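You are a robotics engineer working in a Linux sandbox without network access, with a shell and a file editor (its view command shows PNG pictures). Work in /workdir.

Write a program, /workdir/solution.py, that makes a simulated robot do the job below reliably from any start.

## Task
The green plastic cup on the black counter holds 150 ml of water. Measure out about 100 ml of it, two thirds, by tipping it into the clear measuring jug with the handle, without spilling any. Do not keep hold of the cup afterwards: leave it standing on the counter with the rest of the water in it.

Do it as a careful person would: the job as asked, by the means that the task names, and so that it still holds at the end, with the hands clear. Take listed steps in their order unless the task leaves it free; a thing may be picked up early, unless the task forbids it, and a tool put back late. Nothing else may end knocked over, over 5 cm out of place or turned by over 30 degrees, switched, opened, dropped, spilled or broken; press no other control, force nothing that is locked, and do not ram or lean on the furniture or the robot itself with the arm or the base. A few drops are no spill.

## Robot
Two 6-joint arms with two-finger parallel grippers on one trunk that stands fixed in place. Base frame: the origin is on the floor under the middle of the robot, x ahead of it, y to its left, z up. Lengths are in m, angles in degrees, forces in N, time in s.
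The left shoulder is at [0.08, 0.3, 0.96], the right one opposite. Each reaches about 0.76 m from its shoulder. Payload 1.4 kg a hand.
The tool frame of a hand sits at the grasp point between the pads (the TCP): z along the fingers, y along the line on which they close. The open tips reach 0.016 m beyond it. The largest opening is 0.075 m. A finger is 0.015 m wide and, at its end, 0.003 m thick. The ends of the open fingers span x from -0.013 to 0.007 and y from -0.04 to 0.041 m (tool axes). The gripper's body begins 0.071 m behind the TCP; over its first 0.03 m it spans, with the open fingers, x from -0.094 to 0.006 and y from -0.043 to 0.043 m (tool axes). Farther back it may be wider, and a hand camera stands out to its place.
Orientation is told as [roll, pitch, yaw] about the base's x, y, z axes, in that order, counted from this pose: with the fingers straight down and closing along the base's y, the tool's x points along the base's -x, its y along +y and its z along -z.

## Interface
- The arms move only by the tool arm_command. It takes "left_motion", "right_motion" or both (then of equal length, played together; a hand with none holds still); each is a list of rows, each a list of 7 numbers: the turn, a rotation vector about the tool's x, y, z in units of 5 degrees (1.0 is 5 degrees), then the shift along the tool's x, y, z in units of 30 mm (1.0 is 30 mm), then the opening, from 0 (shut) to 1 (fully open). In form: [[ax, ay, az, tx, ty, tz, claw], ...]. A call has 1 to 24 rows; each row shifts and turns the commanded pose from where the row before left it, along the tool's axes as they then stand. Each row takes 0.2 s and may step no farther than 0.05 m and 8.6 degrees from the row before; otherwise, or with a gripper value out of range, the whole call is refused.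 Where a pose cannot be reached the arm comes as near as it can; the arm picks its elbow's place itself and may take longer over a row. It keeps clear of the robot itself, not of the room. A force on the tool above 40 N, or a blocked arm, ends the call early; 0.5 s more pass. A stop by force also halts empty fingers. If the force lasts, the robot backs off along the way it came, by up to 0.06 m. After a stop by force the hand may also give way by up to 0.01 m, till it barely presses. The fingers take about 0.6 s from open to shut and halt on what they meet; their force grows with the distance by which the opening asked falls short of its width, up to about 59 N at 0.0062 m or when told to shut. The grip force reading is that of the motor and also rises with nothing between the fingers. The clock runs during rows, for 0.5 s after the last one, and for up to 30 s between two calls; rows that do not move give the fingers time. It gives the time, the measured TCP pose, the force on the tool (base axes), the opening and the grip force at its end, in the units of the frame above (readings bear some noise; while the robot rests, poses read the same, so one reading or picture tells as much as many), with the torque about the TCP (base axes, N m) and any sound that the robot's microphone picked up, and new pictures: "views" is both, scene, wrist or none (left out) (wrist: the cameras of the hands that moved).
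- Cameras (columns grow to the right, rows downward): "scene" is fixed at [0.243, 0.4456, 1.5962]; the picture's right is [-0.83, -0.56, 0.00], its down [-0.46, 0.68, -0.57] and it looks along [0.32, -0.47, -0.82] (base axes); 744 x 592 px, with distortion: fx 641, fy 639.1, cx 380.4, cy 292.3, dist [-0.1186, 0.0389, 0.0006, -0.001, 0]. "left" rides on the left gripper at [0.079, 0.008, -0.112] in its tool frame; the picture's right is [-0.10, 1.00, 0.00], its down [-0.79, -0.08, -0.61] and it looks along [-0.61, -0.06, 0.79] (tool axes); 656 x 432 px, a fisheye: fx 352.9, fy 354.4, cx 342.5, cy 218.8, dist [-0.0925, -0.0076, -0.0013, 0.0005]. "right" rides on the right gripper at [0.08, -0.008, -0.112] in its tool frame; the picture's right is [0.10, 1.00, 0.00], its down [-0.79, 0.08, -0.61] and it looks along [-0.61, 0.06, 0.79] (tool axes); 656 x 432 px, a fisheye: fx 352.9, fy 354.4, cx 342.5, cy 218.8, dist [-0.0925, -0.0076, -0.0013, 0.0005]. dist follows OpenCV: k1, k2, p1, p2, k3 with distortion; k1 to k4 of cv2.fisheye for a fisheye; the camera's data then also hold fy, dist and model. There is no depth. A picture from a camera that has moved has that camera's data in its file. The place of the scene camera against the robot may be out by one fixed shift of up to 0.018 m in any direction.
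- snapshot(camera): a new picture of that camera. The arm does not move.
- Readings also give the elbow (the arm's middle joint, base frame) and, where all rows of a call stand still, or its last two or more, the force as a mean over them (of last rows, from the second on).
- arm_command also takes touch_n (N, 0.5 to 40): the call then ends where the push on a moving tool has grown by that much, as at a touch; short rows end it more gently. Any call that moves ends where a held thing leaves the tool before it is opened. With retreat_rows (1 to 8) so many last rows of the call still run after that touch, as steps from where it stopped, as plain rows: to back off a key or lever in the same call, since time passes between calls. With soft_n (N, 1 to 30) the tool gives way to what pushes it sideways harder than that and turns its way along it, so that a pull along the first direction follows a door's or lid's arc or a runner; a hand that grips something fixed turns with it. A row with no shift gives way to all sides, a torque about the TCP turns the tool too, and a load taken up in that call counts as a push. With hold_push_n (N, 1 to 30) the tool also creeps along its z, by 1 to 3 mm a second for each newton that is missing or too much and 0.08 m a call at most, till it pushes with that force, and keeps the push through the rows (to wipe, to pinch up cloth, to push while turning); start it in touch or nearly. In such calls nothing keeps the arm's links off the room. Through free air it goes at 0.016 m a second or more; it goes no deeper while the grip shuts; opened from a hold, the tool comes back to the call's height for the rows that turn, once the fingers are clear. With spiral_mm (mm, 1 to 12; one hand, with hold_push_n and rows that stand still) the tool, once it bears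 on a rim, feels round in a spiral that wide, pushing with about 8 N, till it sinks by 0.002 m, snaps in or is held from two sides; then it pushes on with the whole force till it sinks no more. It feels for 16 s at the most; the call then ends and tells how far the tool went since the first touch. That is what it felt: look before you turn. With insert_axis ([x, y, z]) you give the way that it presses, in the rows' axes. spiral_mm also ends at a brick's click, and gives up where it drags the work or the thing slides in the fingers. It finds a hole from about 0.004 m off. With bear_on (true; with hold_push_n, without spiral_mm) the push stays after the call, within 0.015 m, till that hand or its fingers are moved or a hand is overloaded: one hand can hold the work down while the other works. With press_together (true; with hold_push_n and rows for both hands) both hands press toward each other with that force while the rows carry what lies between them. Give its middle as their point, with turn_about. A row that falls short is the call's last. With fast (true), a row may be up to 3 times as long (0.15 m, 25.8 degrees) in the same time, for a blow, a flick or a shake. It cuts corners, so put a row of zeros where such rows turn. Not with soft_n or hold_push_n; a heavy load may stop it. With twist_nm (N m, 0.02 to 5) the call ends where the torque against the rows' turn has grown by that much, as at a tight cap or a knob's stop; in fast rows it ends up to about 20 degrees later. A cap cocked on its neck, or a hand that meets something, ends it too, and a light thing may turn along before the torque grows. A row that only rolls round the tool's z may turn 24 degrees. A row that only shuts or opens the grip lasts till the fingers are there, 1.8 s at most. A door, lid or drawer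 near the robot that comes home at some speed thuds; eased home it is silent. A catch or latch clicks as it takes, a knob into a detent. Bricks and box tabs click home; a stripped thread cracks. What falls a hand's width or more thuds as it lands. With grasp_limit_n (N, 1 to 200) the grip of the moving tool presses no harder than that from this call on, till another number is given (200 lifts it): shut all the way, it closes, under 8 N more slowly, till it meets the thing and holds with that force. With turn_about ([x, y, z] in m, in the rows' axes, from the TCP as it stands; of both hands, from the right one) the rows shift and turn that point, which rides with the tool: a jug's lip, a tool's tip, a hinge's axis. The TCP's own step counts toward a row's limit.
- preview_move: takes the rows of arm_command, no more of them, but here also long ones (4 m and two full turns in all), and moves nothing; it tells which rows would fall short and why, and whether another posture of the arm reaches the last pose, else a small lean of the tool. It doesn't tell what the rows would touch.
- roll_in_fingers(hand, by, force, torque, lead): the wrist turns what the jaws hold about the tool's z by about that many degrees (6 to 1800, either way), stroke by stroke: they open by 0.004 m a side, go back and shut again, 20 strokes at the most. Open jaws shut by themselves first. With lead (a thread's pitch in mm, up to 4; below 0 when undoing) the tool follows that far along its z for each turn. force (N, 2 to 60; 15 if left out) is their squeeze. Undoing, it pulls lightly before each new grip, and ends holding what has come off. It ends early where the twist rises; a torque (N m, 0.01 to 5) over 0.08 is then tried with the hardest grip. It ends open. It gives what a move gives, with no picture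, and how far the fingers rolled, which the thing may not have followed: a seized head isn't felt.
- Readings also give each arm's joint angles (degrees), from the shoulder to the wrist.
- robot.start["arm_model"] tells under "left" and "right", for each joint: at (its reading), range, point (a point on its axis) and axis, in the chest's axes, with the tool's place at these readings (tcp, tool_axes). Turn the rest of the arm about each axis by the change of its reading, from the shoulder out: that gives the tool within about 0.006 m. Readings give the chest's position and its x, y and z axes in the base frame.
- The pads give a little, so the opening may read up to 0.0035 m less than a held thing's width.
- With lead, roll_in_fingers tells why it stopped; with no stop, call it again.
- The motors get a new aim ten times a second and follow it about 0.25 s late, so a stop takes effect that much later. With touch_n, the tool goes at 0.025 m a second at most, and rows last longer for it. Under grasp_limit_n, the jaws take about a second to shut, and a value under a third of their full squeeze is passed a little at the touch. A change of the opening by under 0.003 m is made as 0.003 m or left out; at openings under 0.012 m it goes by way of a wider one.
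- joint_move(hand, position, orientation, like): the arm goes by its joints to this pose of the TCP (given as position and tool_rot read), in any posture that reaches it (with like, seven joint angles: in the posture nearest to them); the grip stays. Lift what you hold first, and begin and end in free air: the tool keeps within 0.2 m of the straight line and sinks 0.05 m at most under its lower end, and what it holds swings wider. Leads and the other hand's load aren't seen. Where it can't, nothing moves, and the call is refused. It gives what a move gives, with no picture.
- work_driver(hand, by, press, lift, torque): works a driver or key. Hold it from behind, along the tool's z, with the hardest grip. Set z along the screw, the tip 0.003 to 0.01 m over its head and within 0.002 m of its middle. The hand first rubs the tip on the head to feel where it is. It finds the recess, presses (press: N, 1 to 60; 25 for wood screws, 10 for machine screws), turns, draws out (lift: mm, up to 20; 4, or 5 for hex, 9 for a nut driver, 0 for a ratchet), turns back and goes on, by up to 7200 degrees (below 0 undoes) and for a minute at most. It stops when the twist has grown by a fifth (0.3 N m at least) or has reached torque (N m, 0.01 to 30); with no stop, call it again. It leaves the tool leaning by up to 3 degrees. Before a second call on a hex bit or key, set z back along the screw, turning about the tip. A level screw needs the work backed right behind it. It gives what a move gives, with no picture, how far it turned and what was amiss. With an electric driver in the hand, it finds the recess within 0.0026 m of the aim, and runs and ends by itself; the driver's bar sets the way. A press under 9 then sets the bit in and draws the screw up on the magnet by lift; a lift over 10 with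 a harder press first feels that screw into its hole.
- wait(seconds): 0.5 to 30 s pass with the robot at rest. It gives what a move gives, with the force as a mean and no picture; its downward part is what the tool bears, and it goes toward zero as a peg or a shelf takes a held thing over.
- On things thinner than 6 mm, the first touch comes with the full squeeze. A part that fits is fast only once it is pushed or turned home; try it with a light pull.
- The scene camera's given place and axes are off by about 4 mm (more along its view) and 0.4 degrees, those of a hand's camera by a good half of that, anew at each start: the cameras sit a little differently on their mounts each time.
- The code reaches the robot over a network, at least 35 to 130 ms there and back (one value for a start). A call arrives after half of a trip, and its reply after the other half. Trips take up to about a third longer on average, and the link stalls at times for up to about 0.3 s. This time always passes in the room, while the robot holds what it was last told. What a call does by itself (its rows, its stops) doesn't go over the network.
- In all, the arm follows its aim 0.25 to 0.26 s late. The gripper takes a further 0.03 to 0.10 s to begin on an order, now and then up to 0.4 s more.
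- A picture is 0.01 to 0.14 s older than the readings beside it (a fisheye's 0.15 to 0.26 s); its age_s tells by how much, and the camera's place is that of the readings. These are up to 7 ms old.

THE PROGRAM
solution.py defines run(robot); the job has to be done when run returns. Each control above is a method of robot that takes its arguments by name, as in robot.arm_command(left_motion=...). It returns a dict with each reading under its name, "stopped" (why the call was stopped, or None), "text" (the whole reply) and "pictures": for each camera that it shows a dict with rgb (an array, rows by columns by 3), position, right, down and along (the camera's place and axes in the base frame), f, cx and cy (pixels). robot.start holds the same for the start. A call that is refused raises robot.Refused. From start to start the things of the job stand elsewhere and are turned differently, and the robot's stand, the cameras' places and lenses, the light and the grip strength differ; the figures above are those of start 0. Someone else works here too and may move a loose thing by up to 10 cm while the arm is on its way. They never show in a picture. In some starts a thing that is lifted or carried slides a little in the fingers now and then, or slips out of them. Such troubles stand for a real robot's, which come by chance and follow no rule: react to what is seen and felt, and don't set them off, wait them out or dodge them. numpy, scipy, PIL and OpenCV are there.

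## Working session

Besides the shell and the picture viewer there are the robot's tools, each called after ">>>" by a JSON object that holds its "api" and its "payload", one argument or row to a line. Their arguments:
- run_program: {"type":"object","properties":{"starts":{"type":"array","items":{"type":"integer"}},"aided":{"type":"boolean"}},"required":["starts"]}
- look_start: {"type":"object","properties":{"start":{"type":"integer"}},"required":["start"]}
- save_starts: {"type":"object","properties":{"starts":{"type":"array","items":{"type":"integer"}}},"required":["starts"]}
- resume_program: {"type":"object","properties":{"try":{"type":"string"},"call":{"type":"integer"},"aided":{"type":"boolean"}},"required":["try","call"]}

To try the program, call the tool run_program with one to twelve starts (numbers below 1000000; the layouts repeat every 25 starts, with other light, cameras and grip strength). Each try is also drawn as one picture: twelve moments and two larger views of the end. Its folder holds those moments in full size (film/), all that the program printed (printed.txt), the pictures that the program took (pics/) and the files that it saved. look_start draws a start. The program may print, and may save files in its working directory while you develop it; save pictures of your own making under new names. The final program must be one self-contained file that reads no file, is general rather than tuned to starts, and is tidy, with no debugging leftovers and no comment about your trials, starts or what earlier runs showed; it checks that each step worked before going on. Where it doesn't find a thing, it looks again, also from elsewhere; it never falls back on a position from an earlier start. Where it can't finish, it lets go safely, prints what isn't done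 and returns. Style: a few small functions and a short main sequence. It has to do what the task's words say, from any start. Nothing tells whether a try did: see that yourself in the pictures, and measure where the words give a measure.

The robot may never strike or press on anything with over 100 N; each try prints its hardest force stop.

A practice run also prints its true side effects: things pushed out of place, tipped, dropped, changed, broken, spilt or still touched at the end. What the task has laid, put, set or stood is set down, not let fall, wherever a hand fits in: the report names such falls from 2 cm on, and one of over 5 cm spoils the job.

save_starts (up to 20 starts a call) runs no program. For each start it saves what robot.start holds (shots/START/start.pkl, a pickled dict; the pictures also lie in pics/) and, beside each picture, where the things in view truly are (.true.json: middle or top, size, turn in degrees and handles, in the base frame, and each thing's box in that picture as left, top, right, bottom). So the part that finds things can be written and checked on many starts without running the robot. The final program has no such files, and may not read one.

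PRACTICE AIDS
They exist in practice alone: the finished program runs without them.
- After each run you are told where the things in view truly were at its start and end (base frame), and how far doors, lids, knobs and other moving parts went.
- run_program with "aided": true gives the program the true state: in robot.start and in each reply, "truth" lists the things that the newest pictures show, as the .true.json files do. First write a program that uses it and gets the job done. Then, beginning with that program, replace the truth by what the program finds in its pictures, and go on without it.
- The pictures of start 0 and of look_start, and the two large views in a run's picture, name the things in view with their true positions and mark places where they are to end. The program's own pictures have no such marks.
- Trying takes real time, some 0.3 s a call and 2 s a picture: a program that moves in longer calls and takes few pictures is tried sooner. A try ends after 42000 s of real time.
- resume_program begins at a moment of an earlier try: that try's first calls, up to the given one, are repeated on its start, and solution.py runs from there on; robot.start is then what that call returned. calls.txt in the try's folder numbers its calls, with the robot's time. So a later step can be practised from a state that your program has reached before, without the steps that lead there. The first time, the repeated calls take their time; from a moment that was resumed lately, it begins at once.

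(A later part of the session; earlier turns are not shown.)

```bash
cd /workdir && cat src/c_move.py
```

```text
# ---------------------------------------------------------------- moving

class Arm:
    """One arm: what it can reach, where it is, and where it was last sent."""

    def __init__(self, robot, side):
        self.robot, self.side, self.reply = robot, side, robot.start
        self.inward = 1 if side == "right" else -1
        model = robot.start["arm_model"][side]
        self.base = np.add(robot.start["chest position"], [*model["point"][0][:2], model["point"][1][2]])
        self.limits = np.array(model["range"])[3:]
        self.aim, self.claw = self.pose, 1.0
        self.grip = grip_pose()                   # the hand in the axes of the cup that it holds

    @property
    def pose(self):
        rot = Rotation.from_euler("xyz", self.reply[self.side + "_tool_rot"], degrees=True).as_matrix()
        return frame(rot @ FINGERS_DOWN, self.reply[self.side + "_position"])

    @property
    def holding(self):
        return self.claw == 0 and self.reply[self.side + "_width"] > 0.055

    def slack(self, poses):
        """What the arm has to spare at these poses, in degrees of its joints or mm of reach."""
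        x, y, z = np.moveaxis(poses[..., :3, :3], -1, 0)
        wrist = poses[..., :3, 3] + poses[..., :3, :3] @ WRIST - self.base
        out = heading(bearing(wrist))
        side = np.cross(UP, out)
        link = unit(z - dot(z, side)[..., None] * side)
        span = wrist - WRIST_LINK * link - SHOULDER * out
        reach = np.linalg.norm(span, axis=-1)
        bend = np.arccos(np.clip((reach ** 2 - UPPER_ARM ** 2 - FOREARM ** 2) / (2 * UPPER_ARM * FOREARM), -1, 1))
        lift = np.arctan2(dot(span, out), span[..., 2]) - np.arcsin(np.clip(FOREARM * np.sin(bend) / reach, 0, 1))
        across = np.cross(side, link)
        joints = np.degrees(np.stack([
            bend + CROOK,
            np.arctan2(dot(link, out), link[..., 2]) % (2 * np.pi) - lift - bend - CROOK,
            np.pi / 2 - self.inward * np.arcsin(dot(z, side)),
            -self.inward * np.arctan2(dot(across, y), dot(across, x))], -1))
        spare = np.minimum(joints - self.limits[:, 0], self.limits[:, 1] - joints).min(-1) - 8
        return np.minimum(spare, 1000 * (UPPER_ARM + FOREARM - reach))

    def follow(self, poses, **options):
        """Takes the hand through poses, 0.2 s apart, aiming beyond them by as much as it now sags."""
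        now = self.pose
        aims = frame(self.aim[:3, :3] @ now[:3, :3].T @ poses[:, :3, :3],
                     poses[:, :3, 3] + self.aim[:3, 3] - now[:3, 3])
        steps = np.linalg.inv([self.aim, *aims[:-1]]) @ aims
        turns = Rotation.from_matrix(steps[:, :3, :3]).as_rotvec(degrees=True)
        rows = np.c_[turns / 5, steps[:, :3, 3] / 0.03, np.full(len(aims), self.claw)]
        for part in np.array_split(rows, -(-len(rows) // 24)):
            try:
                self.reply = self.robot.arm_command(**{self.side + "_motion": part.tolist()}, **options)
                hitch = self.reply["stopped"]
            except self.robot.Refused as refusal:
                hitch = refusal
            if hitch:
                self.aim = self.pose
                raise Trouble(f"the {self.side} arm did not finish its move ({hitch})")
        self.aim = aims[-1]
        if self.claw == 0 and not self.holding:
            raise Trouble("the cup is not in the hand")

    def glide(self, *goals, speed=0.2):
        """Moves straight from goal to goal, easing in and out."""
        starts = [self.pose, *goals]
        self.follow(np.concatenate([between(start, goal, speed) for start, goal in zip(starts, goals)]))

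    def set_claw(self, claw):
        self.claw = claw
        self.follow(np.array([self.pose] * 4), grasp_limit_n=GRIP_FORCE)

    def look(self):
        return View(self.robot.snapshot(camera=self.side)["pictures"][self.side])

    def look_at_load(self):
        """Looks, and notes how the cup now sits in the fingers."""
        view, usual = self.look(), self.pose @ np.linalg.inv(grip_pose())
        slides = grid(around(0.016, 0.004), around(0.004, 0.004), np.arange(-0.045, 0.02, 0.003))
        if cup := find_cup(view, carried(usual, slides), usual[:3, 2]):
            self.grip = np.linalg.inv(frame(align(usual[:3, 2], cup.axis) @ usual[:3, :3], cup.foot)) @ self.pose
        return view


def gap(start, goal):
    """The shift and the turn from one pose to another, and the longer of the two, with a degree counting as 6 mm."""
    shift = goal[:3, 3] - start[:3, 3]
    spin = Rotation.from_matrix(goal[:3, :3] @ start[:3, :3].T).as_rotvec(degrees=True)
    return shift, spin, max(np.linalg.norm(shift), 0.006 * np.linalg.norm(spin))


def between(start, goal, speed):
    """Poses 0.2 s apart from start to goal, no faster than speed."""
    shift, spin, length = gap(start, goal)
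    count = int(length / (0.2 * speed)) + 3
    pace = np.minimum(np.minimum(np.arange(count) + 1, count - np.arange(count)), 3)
    done = np.cumsum(pace) / pace.sum()
    return frame(turn(spin, done) @ start[:3, :3], start[:3, 3] + done[:, None] * shift)


# ---------------------------------------------------------------- planning

def facing(azimuth, pitch):
    """The hand's axes with its fingers pointing toward an azimuth, pitch degrees below level."""
    return turn(UP, azimuth) @ turn(LEFT, np.subtract(pitch, 90)) @ FINGERS_DOWN


def grip_pose(short=0.0):
    """The hand in the cup's axes: at the cup, or so far short of it and a little higher."""
    short = np.asarray(short)[..., None]
    return frame(facing(0, GRIP_PITCH), (GRIP_HEIGHT + short / 4) * UP - short * AHEAD)


def raised(place):
    """A place lifted over the jug's rim and drawn back a little."""
    return shifted(place, LIFT * UP - 0.06 * place[..., :3, 0])


def clearance(poses, jug):
    """The gap between the hand and the jug, whichever way its handle points."""
    balls = carried(poses, HAND[:, :3]) - jug.foot
    beside, above = np.linalg.norm(balls[..., :2], axis=-1) - JUG_HANDLE, balls[..., 2] - JUG.height
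    return (np.maximum(beside, above) - HAND[:, 3]).min(-1)


def plan_grip(arm, cup, jug):
    """The best azimuth to take or leave the cup by, and its merit: below 0 if it will not do."""
    swing = around(48, 4)
    azimuths = bearing(cup.foot - arm.base) + swing
    places = standing(cup, azimuths)
    poses = places[:, None] @ grip_pose([0, 0.04, 0.08, STANDOFF])
    slack = np.minimum(arm.slack(poses).min(1), arm.slack(raised(places) @ grip_pose())) - 8
    room = 1000 * clearance(poses, jug).min(1) + 30
    merit = np.minimum(slack, 10) + np.minimum(room, 65) + 25 - abs(swing) / 2
    merit[np.minimum(slack, room) < 0] = -1
    return azimuths[merit.argmax()], merit.max()


def plan_place(arms, cup, jug):
    """The place nearest to the cup's old one, in line with the jug, that suits all these arms."""
    def moved(shift):
        return cup._replace(foot=cup.foot + shift * heading(bearing(jug.foot - cup.foot)))

    def merit(shift):
        shifts = [shift] if len(arms) == 1 else [shift - 0.03, shift, shift + 0.02]
        return min(50, *(plan_grip(arm, moved(s), jug)[1] for arm in arms for s in shifts)) - 100 * abs(shift)

    room = np.linalg.norm((jug.foot - cup.foot)[:2]) - JUG_HANDLE - CUP.rim
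    return moved(max(np.minimum(np.arange(-0.06, 0.22, 0.015), room), key=merit))


def survey_pose(arm, swing, pitch):
    """The hand drawn back and up, its camera on the counter."""
    return frame(facing(arm.inward * swing, pitch), arm.base + 0.32 * heading(arm.inward * swing) + 0.12 * UP)


def peek_pose(arm, foot, pitch=38):
    """The hand on its side, so that its camera looks steeply into the cup."""
    rot = facing(bearing(foot - arm.base), pitch) @ turn(UP, -90 * arm.inward)
    gaze = unit(np.array([-0.3, 0.47 * arm.inward, 1]))
    return frame(rot, foot + 0.025 * UP - rot @ (CAMERA + 0.3 * gaze))


def pour_pose(arm, jug, toward, aside, tilt, place):
    """The hand with the cup at a place over the jug, tilted toward an azimuth; the fingers point aside of that."""
    rot = turn(LEFT, tilt)
    lip, heel = rot @ [CUP.rim, 0, CUP.height], rot @ [CUP.foot, 0, 0]
    foot = np.multiply(place, [1, arm.inward, 1]) + JUG.height * UP - lip * AHEAD - heel * UP
    return standing(jug, toward) @ frame(rot @ turn(UP, -arm.inward * aside), foot) @ arm.grip


def plan_pour(arm, jug):
    """The best azimuth to pour toward, the fingers' angle to it, and the merit: below 0 if it will not do.
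    The smaller that angle, the farther the lower finger is from the stream, but the shorter the reach."""
    swing, aside = grid(np.arange(60.0, 111, 2), np.arange(60.0, 81, 4)).reshape(-1, 2).T
    toward = bearing(jug.foot - arm.base) + arm.inward * swing
    poses = pour_pose(arm, jug, toward[:, None], aside[:, None], [38, 44, 60, 76], [SIGHT_PLACE] + 3 * [POUR_PLACE])
    slack = arm.slack(poses).min(1) - 8
    merit = np.where(slack > 0, 2 * (81 - aside) + np.minimum(slack, 25) / 5 - abs(swing - 80) / 20, slack)
    return toward[merit.argmax()], aside[merit.argmax()], merit.max()
```

```bash
cd /workdir && cat src/d_main.py; cat dev_wrap.py
```

```text
# ---------------------------------------------------------------- the steps

class Job:
    """What is known so far: where the cup and the jug stand, and the water in the cup at first and now."""
    cup = jug = full = water = None

    def enough(self):
        return self.full is not None and self.full - self.water > WANTED - LEEWAY


def grounded(view, thing):
    """A thing set upright on the counter: a hand's camera tells distances better than its own pitch."""
    sight, drop = thing.foot - view.eye, view.eye[2] - COUNTER
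    return Thing(view.eye - drop * UP + np.sqrt(max(sight @ sight - drop ** 2, 0)) * heading(bearing(sight)),
                 quality=thing.quality)


def locate(arms, find, name):
    """Where a thing stands. The drawn-back hands look from one place after another till two views agree."""
    sightings = []
    for swing, pitch in SURVEYS:
        for arm in arms:
            arm.glide(survey_pose(arm, swing, pitch))
            view = arm.look()
            if thing := find(view, counter_places()):
                sightings.append(grounded(view, thing))
        groups = [[b for b in sightings if np.linalg.norm(a.foot - b.foot) < 0.07] for a in sightings]
        alike = max(groups, key=lambda group: sum(thing.quality for thing in group), default=[])
        if len(alike) > 1:
            break
    if not alike:
        raise Trouble(f"the {name} is nowhere to be seen")
    return Thing(np.mean([thing.foot for thing in alike], 0))


def choose(arms, job):
    """The arm that pours best of those that can take the cup, and the other one."""
    def merit(arm):
        gripping = plan_grip(arm, job.cup, job.jug)[1]
        return plan_pour(arm, job.jug)[2] + gripping / 2 if gripping > 0 else -np.inf

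    if max(map(merit, arms)) == -np.inf:
        raise Trouble("neither arm can get at the cup")
    return sorted(arms, key=merit, reverse=True)


def peek(arm, job, expected):
    """Finds the cup standing and gauges its water, again from elsewhere if that is not as expected."""
    amounts = []
    for pitch in (38, 32, 42):
        arm.glide(peek_pose(arm, job.cup.foot, pitch))
        view = arm.look()
        cup = find_cup(view, counter_places())
        if cup and (water := gauge(view, cup)):
            job.cup = grounded(view, cup)
            amounts.append(water)
            if abs(np.median(amounts) - expected) < LEEWAY:
                break
    if not amounts:
        raise Trouble("the water in the cup does not show")
    job.water = np.median(amounts)
    job.full = job.full or job.water


def let_go(arm):
    """Opens the hand and draws it back and up."""
    arm.set_claw(1)
    arm.grip = grip_pose()
    back = shifted(arm.pose, STANDOFF * (UP / 4 - heading(bearing(arm.pose[:3, 2]))))
    arm.glide(back, shifted(back, LIFT * UP), speed=0.15)


def take(arm, job):
    """Closes in on the cup, looking again before each step, and grips it."""
    azimuth, _ = plan_grip(arm, job.cup, job.jug)
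    standoff = standing(job.cup, azimuth) @ grip_pose(STANDOFF)
    arm.glide(shifted(standoff, LIFT * UP), standoff)
    try:
        for short, play in ((0.06, 0.05), (0.03, 0.02), (0.004, 0.012)):
            cup = find_cup(arm.look(), nearby(job.cup.foot, play), job.cup.axis)
            if cup is None or np.linalg.norm(cup.foot - job.cup.foot) > play:
                raise Trouble("the cup is no longer where it was")
            job.cup = cup._replace(spin=azimuth)
            arm.glide(standing(cup, azimuth) @ grip_pose(short), speed=0.1)
        arm.set_claw(0)
    except Trouble:
        let_go(arm)
        raise


def lift(arm, job):
    """Lifts the cup higher than the jug and sets it upright."""
    place = raised(standing(job.cup, job.cup.spin))
    arm.glide(shifted(arm.pose, 0.05 * UP), place @ arm.grip, speed=0.15)
    arm.look_at_load()
    arm.glide(place @ arm.grip)


def way_to_pour(arm, job):
    """The hand's pose for each tilt and place of the cup; it follows what is learnt of the jug and the grip."""
    toward, aside, merit = plan_pour(arm, job.jug)
    if merit < 0:
        raise Trouble(f"the {arm.side} arm does not reach over the jug")
    return lambda tilt, place=POUR_PLACE: pour_pose(arm, job.jug, toward, aside, tilt, place)


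def sight(arm, other, job):
    """Brings the tilted cup beside the jug, where the hand's camera sees both, and finds the jug anew."""
    for _ in range(3):
        pose, before = way_to_pour(arm, job), job.jug.foot
        arm.glide(pose(0, LEVEL_PLACE), pose(tilt_holding(job.full) - SIGHT_MARGIN, SIGHT_PLACE))
        jug = find_jug(arm.look_at_load(), nearby(before, 0.12), LINE)
        job.jug = jug or locate([other], find_jug, "jug")
        if jug and np.linalg.norm((jug.foot - before)[:2]) < 0.05:
            return
    raise Trouble("the jug does not show beside the cup")


def line_up(arm, job, pose, tilt):
    """Sets the tilted cup's lip over the jug, till the hand's camera confirms it."""
    for _ in range(4):
        arm.glide(pose(tilt - 8), pose(tilt), speed=0.1)
        jug = fit_jug(arm.look_at_load(), job.jug, 1, LINE)
        if jug.quality < 0.35:
            raise Trouble("the jug is no longer under the cup")
        job.jug = jug
        if gap(arm.pose, pose(tilt))[2] < 0.018:
            return
    raise Trouble("the cup does not come to rest over the jug")


def pour(arm, job):
    """Tips the cup briskly over the jug, as far as leaves the right amount in it, and rights it."""
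    pose = way_to_pour(arm, job)
    ready, peak = tilt_holding(job.full) - READY_MARGIN, tilt_holding(job.full - WANTED) + OVERSHOOT
    line_up(arm, job, pose, ready)
    try:
        arm.follow(pose(np.r_[np.linspace(ready, peak, 9)[1:], peak, peak, np.arange(peak - 8, ready - 8, -8)]))
    finally:
        arm.glide(pose(ready - 8), pose(0, LEVEL_PLACE), speed=0.15)


def touch_down(arm):
    """Lowers the hand in small steps until it stays behind its aim, as the counter bears the cup."""
    lags = []
    for _ in range(20):
        arm.follow(np.array([shifted(arm.pose, -0.004 * UP)]))
        lags.append(arm.pose[2, 3] - arm.aim[2, 3])
        if lags[-1] > min(lags) + 0.005:
            return
    raise Trouble("the cup did not meet the counter")


def put_down(arm, other, job):
    """Stands the cup on the counter and lets go; where the other arm reaches it, if that one has to pour."""
    takers = [arm] if plan_pour(arm, job.jug)[2] > 0 else [arm, other]
    job.cup = plan_place(takers, job.cup, job.jug)
    place = standing(job.cup, plan_grip(arm, job.cup, job.jug)[0])
    for _ in range(3):
        try:
            arm.glide(raised(place) @ arm.grip)
            arm.glide(shifted(place, 0.09 * UP) @ arm.grip, speed=0.15)
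            arm.look_at_load()
            arm.glide(shifted(place, 0.018 * UP) @ arm.grip, speed=0.1)
            touch_down(arm)
            break
        except Trouble as trouble:
            print(f"While putting the cup down: {trouble}.")
            if not arm.holding:
                break
    let_go(arm)


def attempt(arms, job):
    job.cup, job.jug = locate(arms, find_cup, "cup"), locate(arms, find_jug, "jug")
    arm, other = choose(arms, job)
    peek(arm, job, job.water or STATED)
    if job.enough():
        return
    take(arm, job)
    try:
        lift(arm, job)
        sight(arm, other, job)
        pour(arm, job)
    finally:
        put_down(arm, other, job)
    peek(arm, job, job.full - WANTED)


def report(job):
    if job.full is None:
        return "Not done: nothing was poured."
    verdict = "Done" if abs(job.full - job.water - WANTED) < LEEWAY else "Not done as asked"
    return f"{verdict}: the cup held {job.full:.0f} ml and was last seen standing with {job.water:.0f} ml."


def run(robot):
    arms, job = [Arm(robot, side) for side in ("right", "left")], Job()
    for _ in range(5):
        try:
            attempt(arms, job)
        except Trouble as trouble:
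            print(f"Setback: {trouble}.")
        if job.enough():
            break
    for arm in arms:
        with suppress(Trouble):
            arm.glide(survey_pose(arm, *SURVEYS[0]))
    print(report(job))

# ---- dev
import pickle as _pickle, time as _time, os as _os, sys as _sys, re as _re
LOG=[]
class Logged:
    def __init__(s,robot): s._r=robot; s.start=robot.start; s.Refused=robot.Refused; LOG.append(('start',robot.start))
    def __getattr__(s,name):
        f=getattr(s._r,name)
        def g(**k):
            fr=_sys._getframe(1); st=[]
            while fr: st.append(fr.f_code.co_name); fr=fr.f_back
            tag=next((n for n in st if n in ('locate','peek','let_go','take','lift','sight','line_up','pour','touch_down','put_down')),'run')
            if tag=='touch_down' and DEV_TOUCH: k['views']='wrist'
            t=_time.time(); r=f(**k); r['wall']=_time.time()-t; r['args']=k; LOG.append((tag,r)); return r
        return g
NOTES=[]
def _spy(name,show=None):
    f=globals()[name]
    def g(*a,**k):
        r=f(*a,**k); NOTES.append((name,len(LOG),[x for x in a if isinstance(x,(Thing,float,int))],r if not isinstance(r,View) else None))
        if show: show(a,r)
        return r
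    globals()[name]=g
DEV_TOUCH=False
for _n in ('find_cup','find_jug','gauge','locate','sight','plan_pour'): _spy(_n)
_run=run
def run(robot):
    try: _run(Logged(robot))
    finally: _pickle.dump(LOG,open('log.pkl','wb')); _pickle.dump([(n,i,[tuple(x) if isinstance(x,Thing) else x for x in a],tuple(r) if isinstance(r,Thing) else r) for n,i,a,r in NOTES],open('notes.pkl','wb'))
```

```bash
cd /workdir && cat t38.py t39.py t40.py jset.py; ps aux | grep python | head
```

```text
from jset import *
from scipy.ndimage import grey_opening
import time
def thin_lines(view):
    grey = gaussian_filter(view.grey, 0.6)
    lines = gaussian_filter(maximum_filter(np.clip(15 * (grey - grey_opening(grey, 5)) / (grey + 30), 0, 1), 3), 1)
    return lines - gaussian_filter(lines, 6)
def near(view,foot):
    lines=thin_lines(view)
    tops=foot+grid(around(.12,.003),around(.12,.003),JUG.height+around(.032,.008))
    axes=unit(grid(around(.12,.01),around(.12,.01),[1.])).reshape(-1,3); fits=[]
    for top in peaks(tops,view.at(lines,ring(tops,JUG.rim,32)).mean(-1)):
        axis=axes[view.at(lines,ring(top-(JUG.height-JUG.floor)*axes,JUG.foot,32)).mean(-1).argmax()]
        fits.append(max((fit_jug(view,Thing(top-JUG.height*axis,axis,spin),10,LINE) for spin in range(0,360,40)),key=lambda t:t.quality))
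    return fits
if __name__=='__main__':
  ims=[]
  for n,s,p,f,k,j,c,T in allpics(sys.argv[1]):
    if k!='near' or T[2,3]<float(sys.argv[2]): continue
    v=View(rgb(p,f)); t0=time.time(); F=near(v,j+[.02,-.02,0])
    b=max(F,key=lambda t:t.quality); print(n,'z%.3f'%T[2,3],fmt(b,j),'spin %.0f'%(b.spin%360),[(round(t.quality,2),int(1000*np.linalg.norm(t.foot-b.foot))) for t in F].__repr__().replace('np.float64',''),'%.1fs'%(time.time()-t0),flush=True)
    if n in sys.argv[3:]:
        im=cv2.resize(gam(rgb(p,f)),None,fx=2,fy=2,interpolation=cv2.INTER_CUBIC); a=im[:560,100:700].copy() if s=='left' else im[:560,700:1300].copy(); draw(im,v,jug_rings(*b[:3]),k=2); ims+=[a,im[:560,100:700] if s=='left' else im[:560,700:1300]]
  if ims: save('v/a.png',mont(ims,4))
from t38 import *
from t35 import load_fit
def fit7(view,guess,lean,free,reaches=(6,4,3,2,2),wf=1.):
    sideways=align(UP,guess.axis)[:,:2]*np.radians(lean)
    def pose(x): return guess.foot+.02*x[:3],unit(guess.axis+sideways@x[3:5]),guess.spin+20*x[5]
    def curves(x):
        c=jug_rings(*pose(x)); m=c[1].mean(0); c[1]=m+(c[1]-m)*(1+(free*x[6]-.001*(free>0))/JUG.foot); return c
    edges=lambda l:np.array([fall(view.grey,l[0],1,LINE),fall(view.grey,l[1],1,LINE)])
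    def snap(x,reach):
        pixels=view.project(curves(x)); outward,steps=normals(pixels),around(reach+16,.5)
        strength=edges(pixels[...,None,:]+steps[:,None]*outward[...,None,:])*(abs(steps)<=reach)
        w=np.clip(strength/(strength.max(-1,keepdims=True)+1e-9)-.8,0,.2); w*=abs(steps-steps[strength.argmax(-1),None])<1.2
        return pixels+(dot(w,steps)/(w.sum(-1)+1e-9))[...,None]*outward,outward,np.clip((strength.max(-1)-1)/3,0,1)
    def misses(x,found,outward,seen): return np.r_[(seen*dot(view.project(curves(x))-found,outward)).ravel(),2*x]
    x=np.zeros(7)
    for reach in reaches: x=least_squares(misses,x,args=snap(x,reach),loss='cauchy',f_scale=max(.5,reach/4),max_nfev=15).x
    found,outward,seen=snap(x,6); ok=(seen>0)&(abs(misses(x,found,outward,1)[:-7])<1).reshape(seen.shape)
    return Thing(*pose(x),ok.mean()),ok.mean(1),JUG.foot+free*x[6]-.001*(free>0)
def guesses(view,foot):
    lines=thin_lines(view); tops=foot+grid(around(.12,.003),around(.12,.003),JUG.height+around(.032,.008)); axes=unit(grid(around(.12,.01),around(.12,.01),[1.])).reshape(-1,3)
    for top in peaks(tops,view.at(lines,ring(tops,JUG.rim,32)).mean(-1),3):
        axis=axes[view.at(lines,ring(top-(JUG.height-JUG.floor)*axes,JUG.foot-.001,32)).mean(-1).argmax()]
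        for spin in range(0,360,40): yield Thing(top-JUG.height*axis,axis,spin)
if __name__=='__main__':
  E=[]; prev=None
  def stream():
    for run,t,p,c,jf,yaw,last,side in items('010*,011*',('sight','pour','line_up')): yield run,t,p,c and c.get('tilt'),jf,tool_of(p,side)
    for n,s,p,f,k,j,c,T in allpics('012_start121,012_start110,012_start114,012_start123,012_start113'):
        if k=='near': yield n,'sight' if T[2,3]>.987 else 'line_up',rgb(p,f),None,j,T
  for run,t,p,tilt,jf,T in stream():
    v=View(p)
    if t=='sight' and abs(90-angle(T[:3,1],UP))<15: continue
    cup,txt=load_fit(v,T); res=[]
    if t=='sight': G=list(guesses(v,jf))
    for k,free in enumerate((0,.004)):
        res.append(max((fit7(v,g,10,free) for g in G),key=lambda r:r[0].quality) if t=='sight' else fit7(v,prev[k][0],1,free))
    prev=res; est=[cup and angle(cup.axis,r[0].axis) for r in res]
    print(run,t[:5],tilt,*[f"| {np.degrees(r[0].axis[:2]).round(1)} {r[1].round(2)} r{r[2]*1000:.1f} {e or 0:.1f}" for r,e in zip(res,est)],flush=True)
    if tilt and cup: E.append([t=='sight',est[0]-tilt,est[1]-tilt])
  E=np.array(E)
  for k in(1,0): print(k,E[E[:,0]==k,1:].mean(0).round(2),E[E[:,0]==k,1:].std(0).round(2))
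from jset import *
exec(open('src/d_main.py').read())
O=pickle.load(open('far.pkl','rb')); print(len(O))
class V: pass
top=0; res=[]; E=[]
for n,s,sv,wet,f,j,eye,pk,ss,fits in O:
    v=V(); v.eye=eye; fits=[Thing(*t) for t in fits]
    d=np.linalg.norm((pk-j)[:,:2],axis=1); b=best([t for t in fits if angle(t.axis,UP)<12 and abs(t.foot[2]-COUNTER)<.07],.55)
    e=b and np.linalg.norm(grounded(v,b).foot-j)
    lat=abs(np.cross(unit((j-eye)*[1,1,0]),pk-j)[:,2])
    ok=(d<.09)&(lat<.03); res.append((ok[0],ok.any(),b is not None and e<.05,b is not None and e>=.05))
    if ok[0]: E.append([d[0],np.linalg.norm(grounded(v,fits[0]).foot-j),ss[0]])
    if not ok[0] or b is None or e>=.05: print(n,s[0],sv,'wet' if wet else 'dry','d',(d*100).round().astype(int),'score',ss.round(2),'q',np.round([t.quality for t in fits],2),'e',e and round(e,3),'e0 %.3f'%np.linalg.norm(grounded(v,fits[0]).foot-j))
print(np.mean(res,0)); print(np.percentile(E,[5,50,90,100],axis=0).round(3))
from pv import *
import os
exec(open('lay.py').read().split('class R')[0])
def allpics(pattern):
    """(name, side, picture, kind, true jug foot, true cup foot at start)"""
    for d in sorted(sum((glob.glob(f'runs/{p}') for p in pattern.split(',')),[]),key=lambda f:(f[5:8],int(f.split('start')[1]))):
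        s=int(d.split('start')[1]); c,j,yaw=layout(s%25)
        for f in sorted(glob.glob(d+'/pics/*_[lr]*.png')):
            if '000_' in f or not os.path.exists(f[:-4]+'.json'): continue
            side=f.split('_')[-1][:-4]; p=json.load(open(f[:-4]+'.json')); T=tool_of(p,side); a=ARMS[side]
            roll=abs(90-angle(T[:3,1],UP)); dj=np.linalg.norm((T[:3,3]-j)[:2])
            if min(gap(T,survey_pose(a,*sv))[2] for sv in SURVEYS)<.04: kind='survey'
            elif dj<.16 and 15<roll<48 and T[2,3]>.92 and np.linalg.norm((T[:3,3]-c)[:2])>.085: kind='near'
            elif roll>48: kind='peek'
            else: kind='other'
            yield d[5:].replace('_start','/')+':'+f.split('/')[-1][:3],side,p,f,kind,j,c,T
ARMS={s:Arm(R0,s) for s in('left','right')}
def rgb(p,f): return dict(p,rgb=cv2.imread(f)[...,::-1].copy())
agent     4844  0.0  0.0   4320  2680 ?        S    04:55   0:00 grep python
```

```bash
cd /workdir && cat t36.py t35.py pv.py lay.py; cat o36.txt | tail -5; python t40.py | tail -50
```

```text
from jset import *
import time
seen=set(); out=[]; poured={}
for n,s,p,f,k,j,c,T in allpics('009*,010*,011*,012*'):
    run=n.split(':')[0]
    if k=='near': poured[run]=True
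    if k!='survey': continue
    sv=int(np.argmin([gap(T,survey_pose(ARMS[s],*x))[2] for x in SURVEYS])); key=(run,s,sv,poured.get(run,False))
    if key in seen: continue
    seen.add(key)
    v=View(rgb(p,f)); pl=counter_places(); sc=jug_scores(v,pl); pk=peaks(pl,sc); ss=peaks(sc,sc)
    fits=[max((fit_jug(v,g._replace(spin=sp),10,STEP) for g in rim_guesses(v,foot) for sp in range(0,360,40)),key=lambda t:t.quality*(angle(t.axis,UP)<12 and abs(t.foot[2]-COUNTER)<.07)) for foot in pk]
    out.append((n,s,sv,key[3],f,j,v.eye,pk,ss,[tuple(t) for t in fits])); pickle.dump(out,open('far.pkl','wb'))
from jset import *
ims=[]
def load_fit(v,T):
    usual=T@np.linalg.inv(grip_pose()); slides=grid(around(0.016,0.004),around(0.004,0.004),np.arange(-0.045,0.02,0.003))
    c=find_cup(v,carried(usual,slides),usual[:3,2])
    if c is None: return None,'none'
    g=np.linalg.inv(usual); return c,f'foot {(carried(g,c.foot[None])[0]*1000).round().astype(int)} ax {np.degrees((g[:3,:3]@c.axis)[:2]).round(1)} q{c.quality:.2f}'
if __name__=='__main__':
  prev=None
  for n,s,p,f,k,j,c,T in allpics('012_start121,012_start110,012_start123,012_start113,012_start114'):
    if k!='near': prev=None; continue
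    v=View(rgb(p,f)); im=gam(rgb(p,f)); cup,txt=load_fit(v,T)
    if n[:7]=='012/121' and int(n[-3:])>100: continue
    jug=fit_jug(v,prev,1,LINE) if prev else find_jug(v,nearby(j,.12),LINE); prev=jug
    print(n,txt,'| jug',fmt(jug,j),'| tilt',cup and jug and round(angle(cup.axis,jug.axis),1),'read',cup and round(angle(cup.axis,UP),1))
    if jug and cup and n[4:7] in('121','110','123'):
        draw(im,v,jug_rings(*jug[:3])); draw(im,v,outline(CUP,v.eye,cup.foot,cup.axis,0,40),(255,0,255)); ims.append(lab(im,n))
  save('v/a.png',mont(ims,2))
import json
from data import *
def P(run,n):
    f=glob.glob(f'runs/{run}/pics/{int(n):03d}_[lr]*.png')[0]; p=json.load(open(f[:-4]+'.json')); p['rgb']=cv2.imread(f)[...,::-1].copy(); return p
def lab(im,t): cv2.putText(im,t,(5,425),0,.7,(255,255,0),2); return im
if __name__=='__main__':
    ims=[]
    for a in sys.argv[2:]:
        run,ns=a.split(':'); r,s=run.split('/')
        for n in ns.split(','): ims.append(lab(gam(P(f'{r}_start{s}',n)),f'{run}:{n}'))
    save('v/a.png',mont(ims,int(sys.argv[1])))
def cam_in_tool(side):
    st=pickle.load(open('shots/0/start.pkl','rb')); p=st['pictures'][side]
    return np.linalg.inv(tool(st,side))@frame(np.array([p[k] for k in('right','down','along')]).T,p['position'])
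def tool_of(p,side): return frame(Rotation.from_matrix(np.array([p[k] for k in('right','down','along')]).T).as_matrix(),p['position'])@np.linalg.inv(cam_in_tool(side))
class R0: start=pickle.load(open('shots/0/start.pkl','rb'))
import pickle,json
def layout(i):
    T={}
    for c in ('scene','left','right'):
        for t in json.load(open(f'/workdir/shots/{i}/pics/000_{c}.true.json'))['things']: T.setdefault(t['name'],t)
    c=np.array(T['plastic cup']['centre'])-0.05*UP; j=T['measuring jug']; jf=np.array(j['centre'])-0.0135*heading(j['yaw']); jf[2]=0.744
    return c,jf,j['yaw']
class R:
    def __init__(s,i): s.start=pickle.load(open(f'/workdir/shots/{i}/start.pkl','rb'))
82
009/4:004 l 0 dry d [ 5 15 58 13] score [0.22 0.09 0.07 0.06] q [0.54 0.28 0.27 0.34] e None e0 0.012
009/18:004 l 0 dry d [ 3 28 45 40] score [0.22 0.07 0.07 0.06] q [0.4  0.29 0.26 0.19] e None e0 0.029
009/22:003 r 0 dry d [ 5 32 53 21] score [ 0.18  0.03  0.03 -0.  ] q [0.33 0.57 0.3  0.32] e 0.309 e0 0.068
010/0:065 l 0 wet d [ 5 62 18 14] score [0.23 0.1  0.05 0.05] q [0.54 0.35 0.47 0.31] e None e0 0.019
010/2:055 r 0 wet d [ 2  5 37 23] score [0.31 0.16 0.06 0.05] q [0.55 0.29 0.39 0.19] e None e0 0.023
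010/3:055 r 0 wet d [50  8 51  9] score [0.11 0.07 0.06 0.06] q [0.42 0.31 0.27 0.35] e None e0 0.528
010/8:054 r 0 wet d [ 3 27 31 17] score [0.28 0.11 0.08 0.08] q [0.51 0.19 0.4  0.36] e None e0 0.049
010/12:055 r 0 wet d [17 17 14 55] score [0.09 0.08 0.07 0.06] q [0.25 0.26 0.28 0.4 ] e None e0 0.113
010/15:002 r 0 dry d [ 6 12 23 29] score [0.31 0.16 0.09 0.05] q [0.54 0.42 0.33 0.18] e None e0 0.007
010/15:055 r 0 wet d [ 4 22 33 26] score [0.28 0.08 0.06 0.05] q [0.53 0.37 0.32 0.22] e None e0 0.011
011/6:059 r 0 wet d [ 2 30 16 34] score [0.3  0.1  0.09 0.08] q [0.52 0.32 0.28 0.38] e None e0 0.008
011/18:004 l 0 dry d [ 3  4 45 40] score [0.24 0.1  0.07 0.07] q [0.39 0.26 0.31 0.18] e None e0 0.049
[0.96341463 0.97560976 0.85365854 0.01219512]
[[0.006 0.004 0.199]
 [0.032 0.014 0.267]
 [0.057 0.022 0.306]
 [0.068 0.049 0.326]]
```

```bash
cd /workdir && cat ana.py t32.py exp6.py exp7.py; ls runs | tr '\n' ' '; ls runs/012_start121
```

```text
from data import *
exec(open('src/d_main.py').read())
def runs(pattern): return sorted(sum((glob.glob(f'runs/{p}/log.pkl') for p in pattern.split(',')),[]),key=lambda f:(f[5:8],int(f.split('start')[1].split('/')[0])))
def get(f): return pickle.load(open(f,'rb')),pickle.load(open(f.replace('log.pkl','notes.pkl'),'rb'))
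def name(f): return f[5:-8].replace('_start','/')
def sidem(r): return next(k[:-7] for k in r['args'] if k.endswith('_motion'))
if __name__=='__main__':
  for f in runs(sys.argv[1]):
    L,N=get(f); print('==',name(f),'wall %.0f'%sum(r.get('wall',0) for _,r in L))
    print(' ',' '.join(f"{L[i-1][0]}:{n[5:]}={r and round(r[3],2)}" for n,i,a,r in N if n.startswith('find')))
    print('  gauge',[r and round(r,1) for n,i,a,r in N if n=='gauge'],'plan',[np.round(r).astype(int).tolist() for n,i,a,r in N if n=='plan_pour'][-1])
    print('  tilts',[(t,(tr(r,'plastic cup')or{}).get('tilt')) for t,r in L if t in('lift','sight','line_up','put_down') and r.get('pictures')])
from ana import *
# true lip against the jug at the last line_up look, and true grip height over time
for f in runs(sys.argv[1]):
    L,N=get(f); out=[]; last=None; j=None
    for i,(t,r) in enumerate(L):
        if 'time' in r and t!='start' and any(k.endswith('_motion') for k in r['args']): last=r
        j=tr(r,'measuring jug') or j; c=tr(r,'plastic cup')
        if t in('lift','sight','line_up','put_down') and r.get('pictures') and c:
            side=sidem(last); T=tool(last,side); d=T[:3,:3].T@(np.array(c['centre'])-T[:3,3])
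            s=f"{t} {(d*1000).round().astype(int)} w{last[side+'_width']*1000:.1f}"
            if t=='line_up':
                jf=np.array(j['centre'])-0.0135*heading(j['yaw']); p=[x for n,k,a,x in N if n=='plan_pour' and k<=i][-1]
                e=turn(UP,-p[0])@(np.array(c['centre'])-jf); th=np.radians(c['tilt'])
                s+=f" LIP x{1000*(e[0]+.05*np.sin(th)+.037*np.cos(th)):.0f} y{1000*e[1]:.0f} heel{1000*(c['centre'][2]-.05*np.cos(th)-.029*np.sin(th)-.889):.0f}"
            out.append(s)
    print(name(f),' | '.join(out))

DEV_TOUCH=False
_run2=run; _pour=pour; FIRST=[None]
def run(robot):
    FIRST[0]=KEYS.get(round(robot.start['left_position'][0]*1e4)+round(robot.start['right_position'][1]*1e4)*7); _run2(robot)
def pour(arm,job):
    global OVERSHOOT
    OVERSHOOT=5.5 if FIRST[0] is None else FIRST[0]; FIRST[0]=None; print('overshoot',OVERSHOOT); _pour(arm,job)

def run(robot):
    print(robot.start['text'][:1500]); print(list(robot.start))
    print('=====')
    st=robot.start
    def show(r): print(r['stopped'],'|',r['text'].split('\ntime')[0][:900]); print(r['left_position'],r['left_tool_rot'],r['left_joint angles'],r['left_wrist_force']); print('--')
    z=[0,0,0,0,0,0,1]
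    show(robot.arm_command(left_motion=[z]*2))
    show(robot.arm_command(left_motion=[[0,0,1,0,0,0,1]]*4))
    show(robot.arm_command(left_motion=[z]*2))
    show(robot.arm_command(left_motion=[[0,0,-1,0,0,0,1]]*4))
    show(robot.arm_command(right_motion=[[0,0,0,0,-1,0,1]]*4))
    show(robot.arm_command(left_motion=[z]*2))
    show(robot.arm_command(left_motion=[[0,0,0,0,0,0.5,1]]*2+[[0,0,0,1,0,0.5,1]]*12))
    show(robot.arm_command(left_motion=[z]*2))
    show(robot.arm_command(left_motion=[[0,0,0,-1,0,-0.5,1]]*2))
003_start2 004_start2 005_start27 007_start0 007_start5 008_start0 008_start5 009_start1 009_start12 009_start15 009_start18 009_start20 009_start22 009_start24 009_start3 009_start34 009_start4 009_start6 009_start7 010_start0 010_start11 010_start12 010_start15 010_start2 010_start3 010_start5 010_start8 011_start1 011_start18 011_start24 011_start34 011_start4 011_start6 011_start7 011_start9 012_start101 012_start110 012_start113 012_start114 012_start116 012_start117 012_start118 012_start119 012_start120 012_start121 012_start122 012_start123 013_start116 calls.txt
film
film.png
pics
printed.txt
solution.py
```

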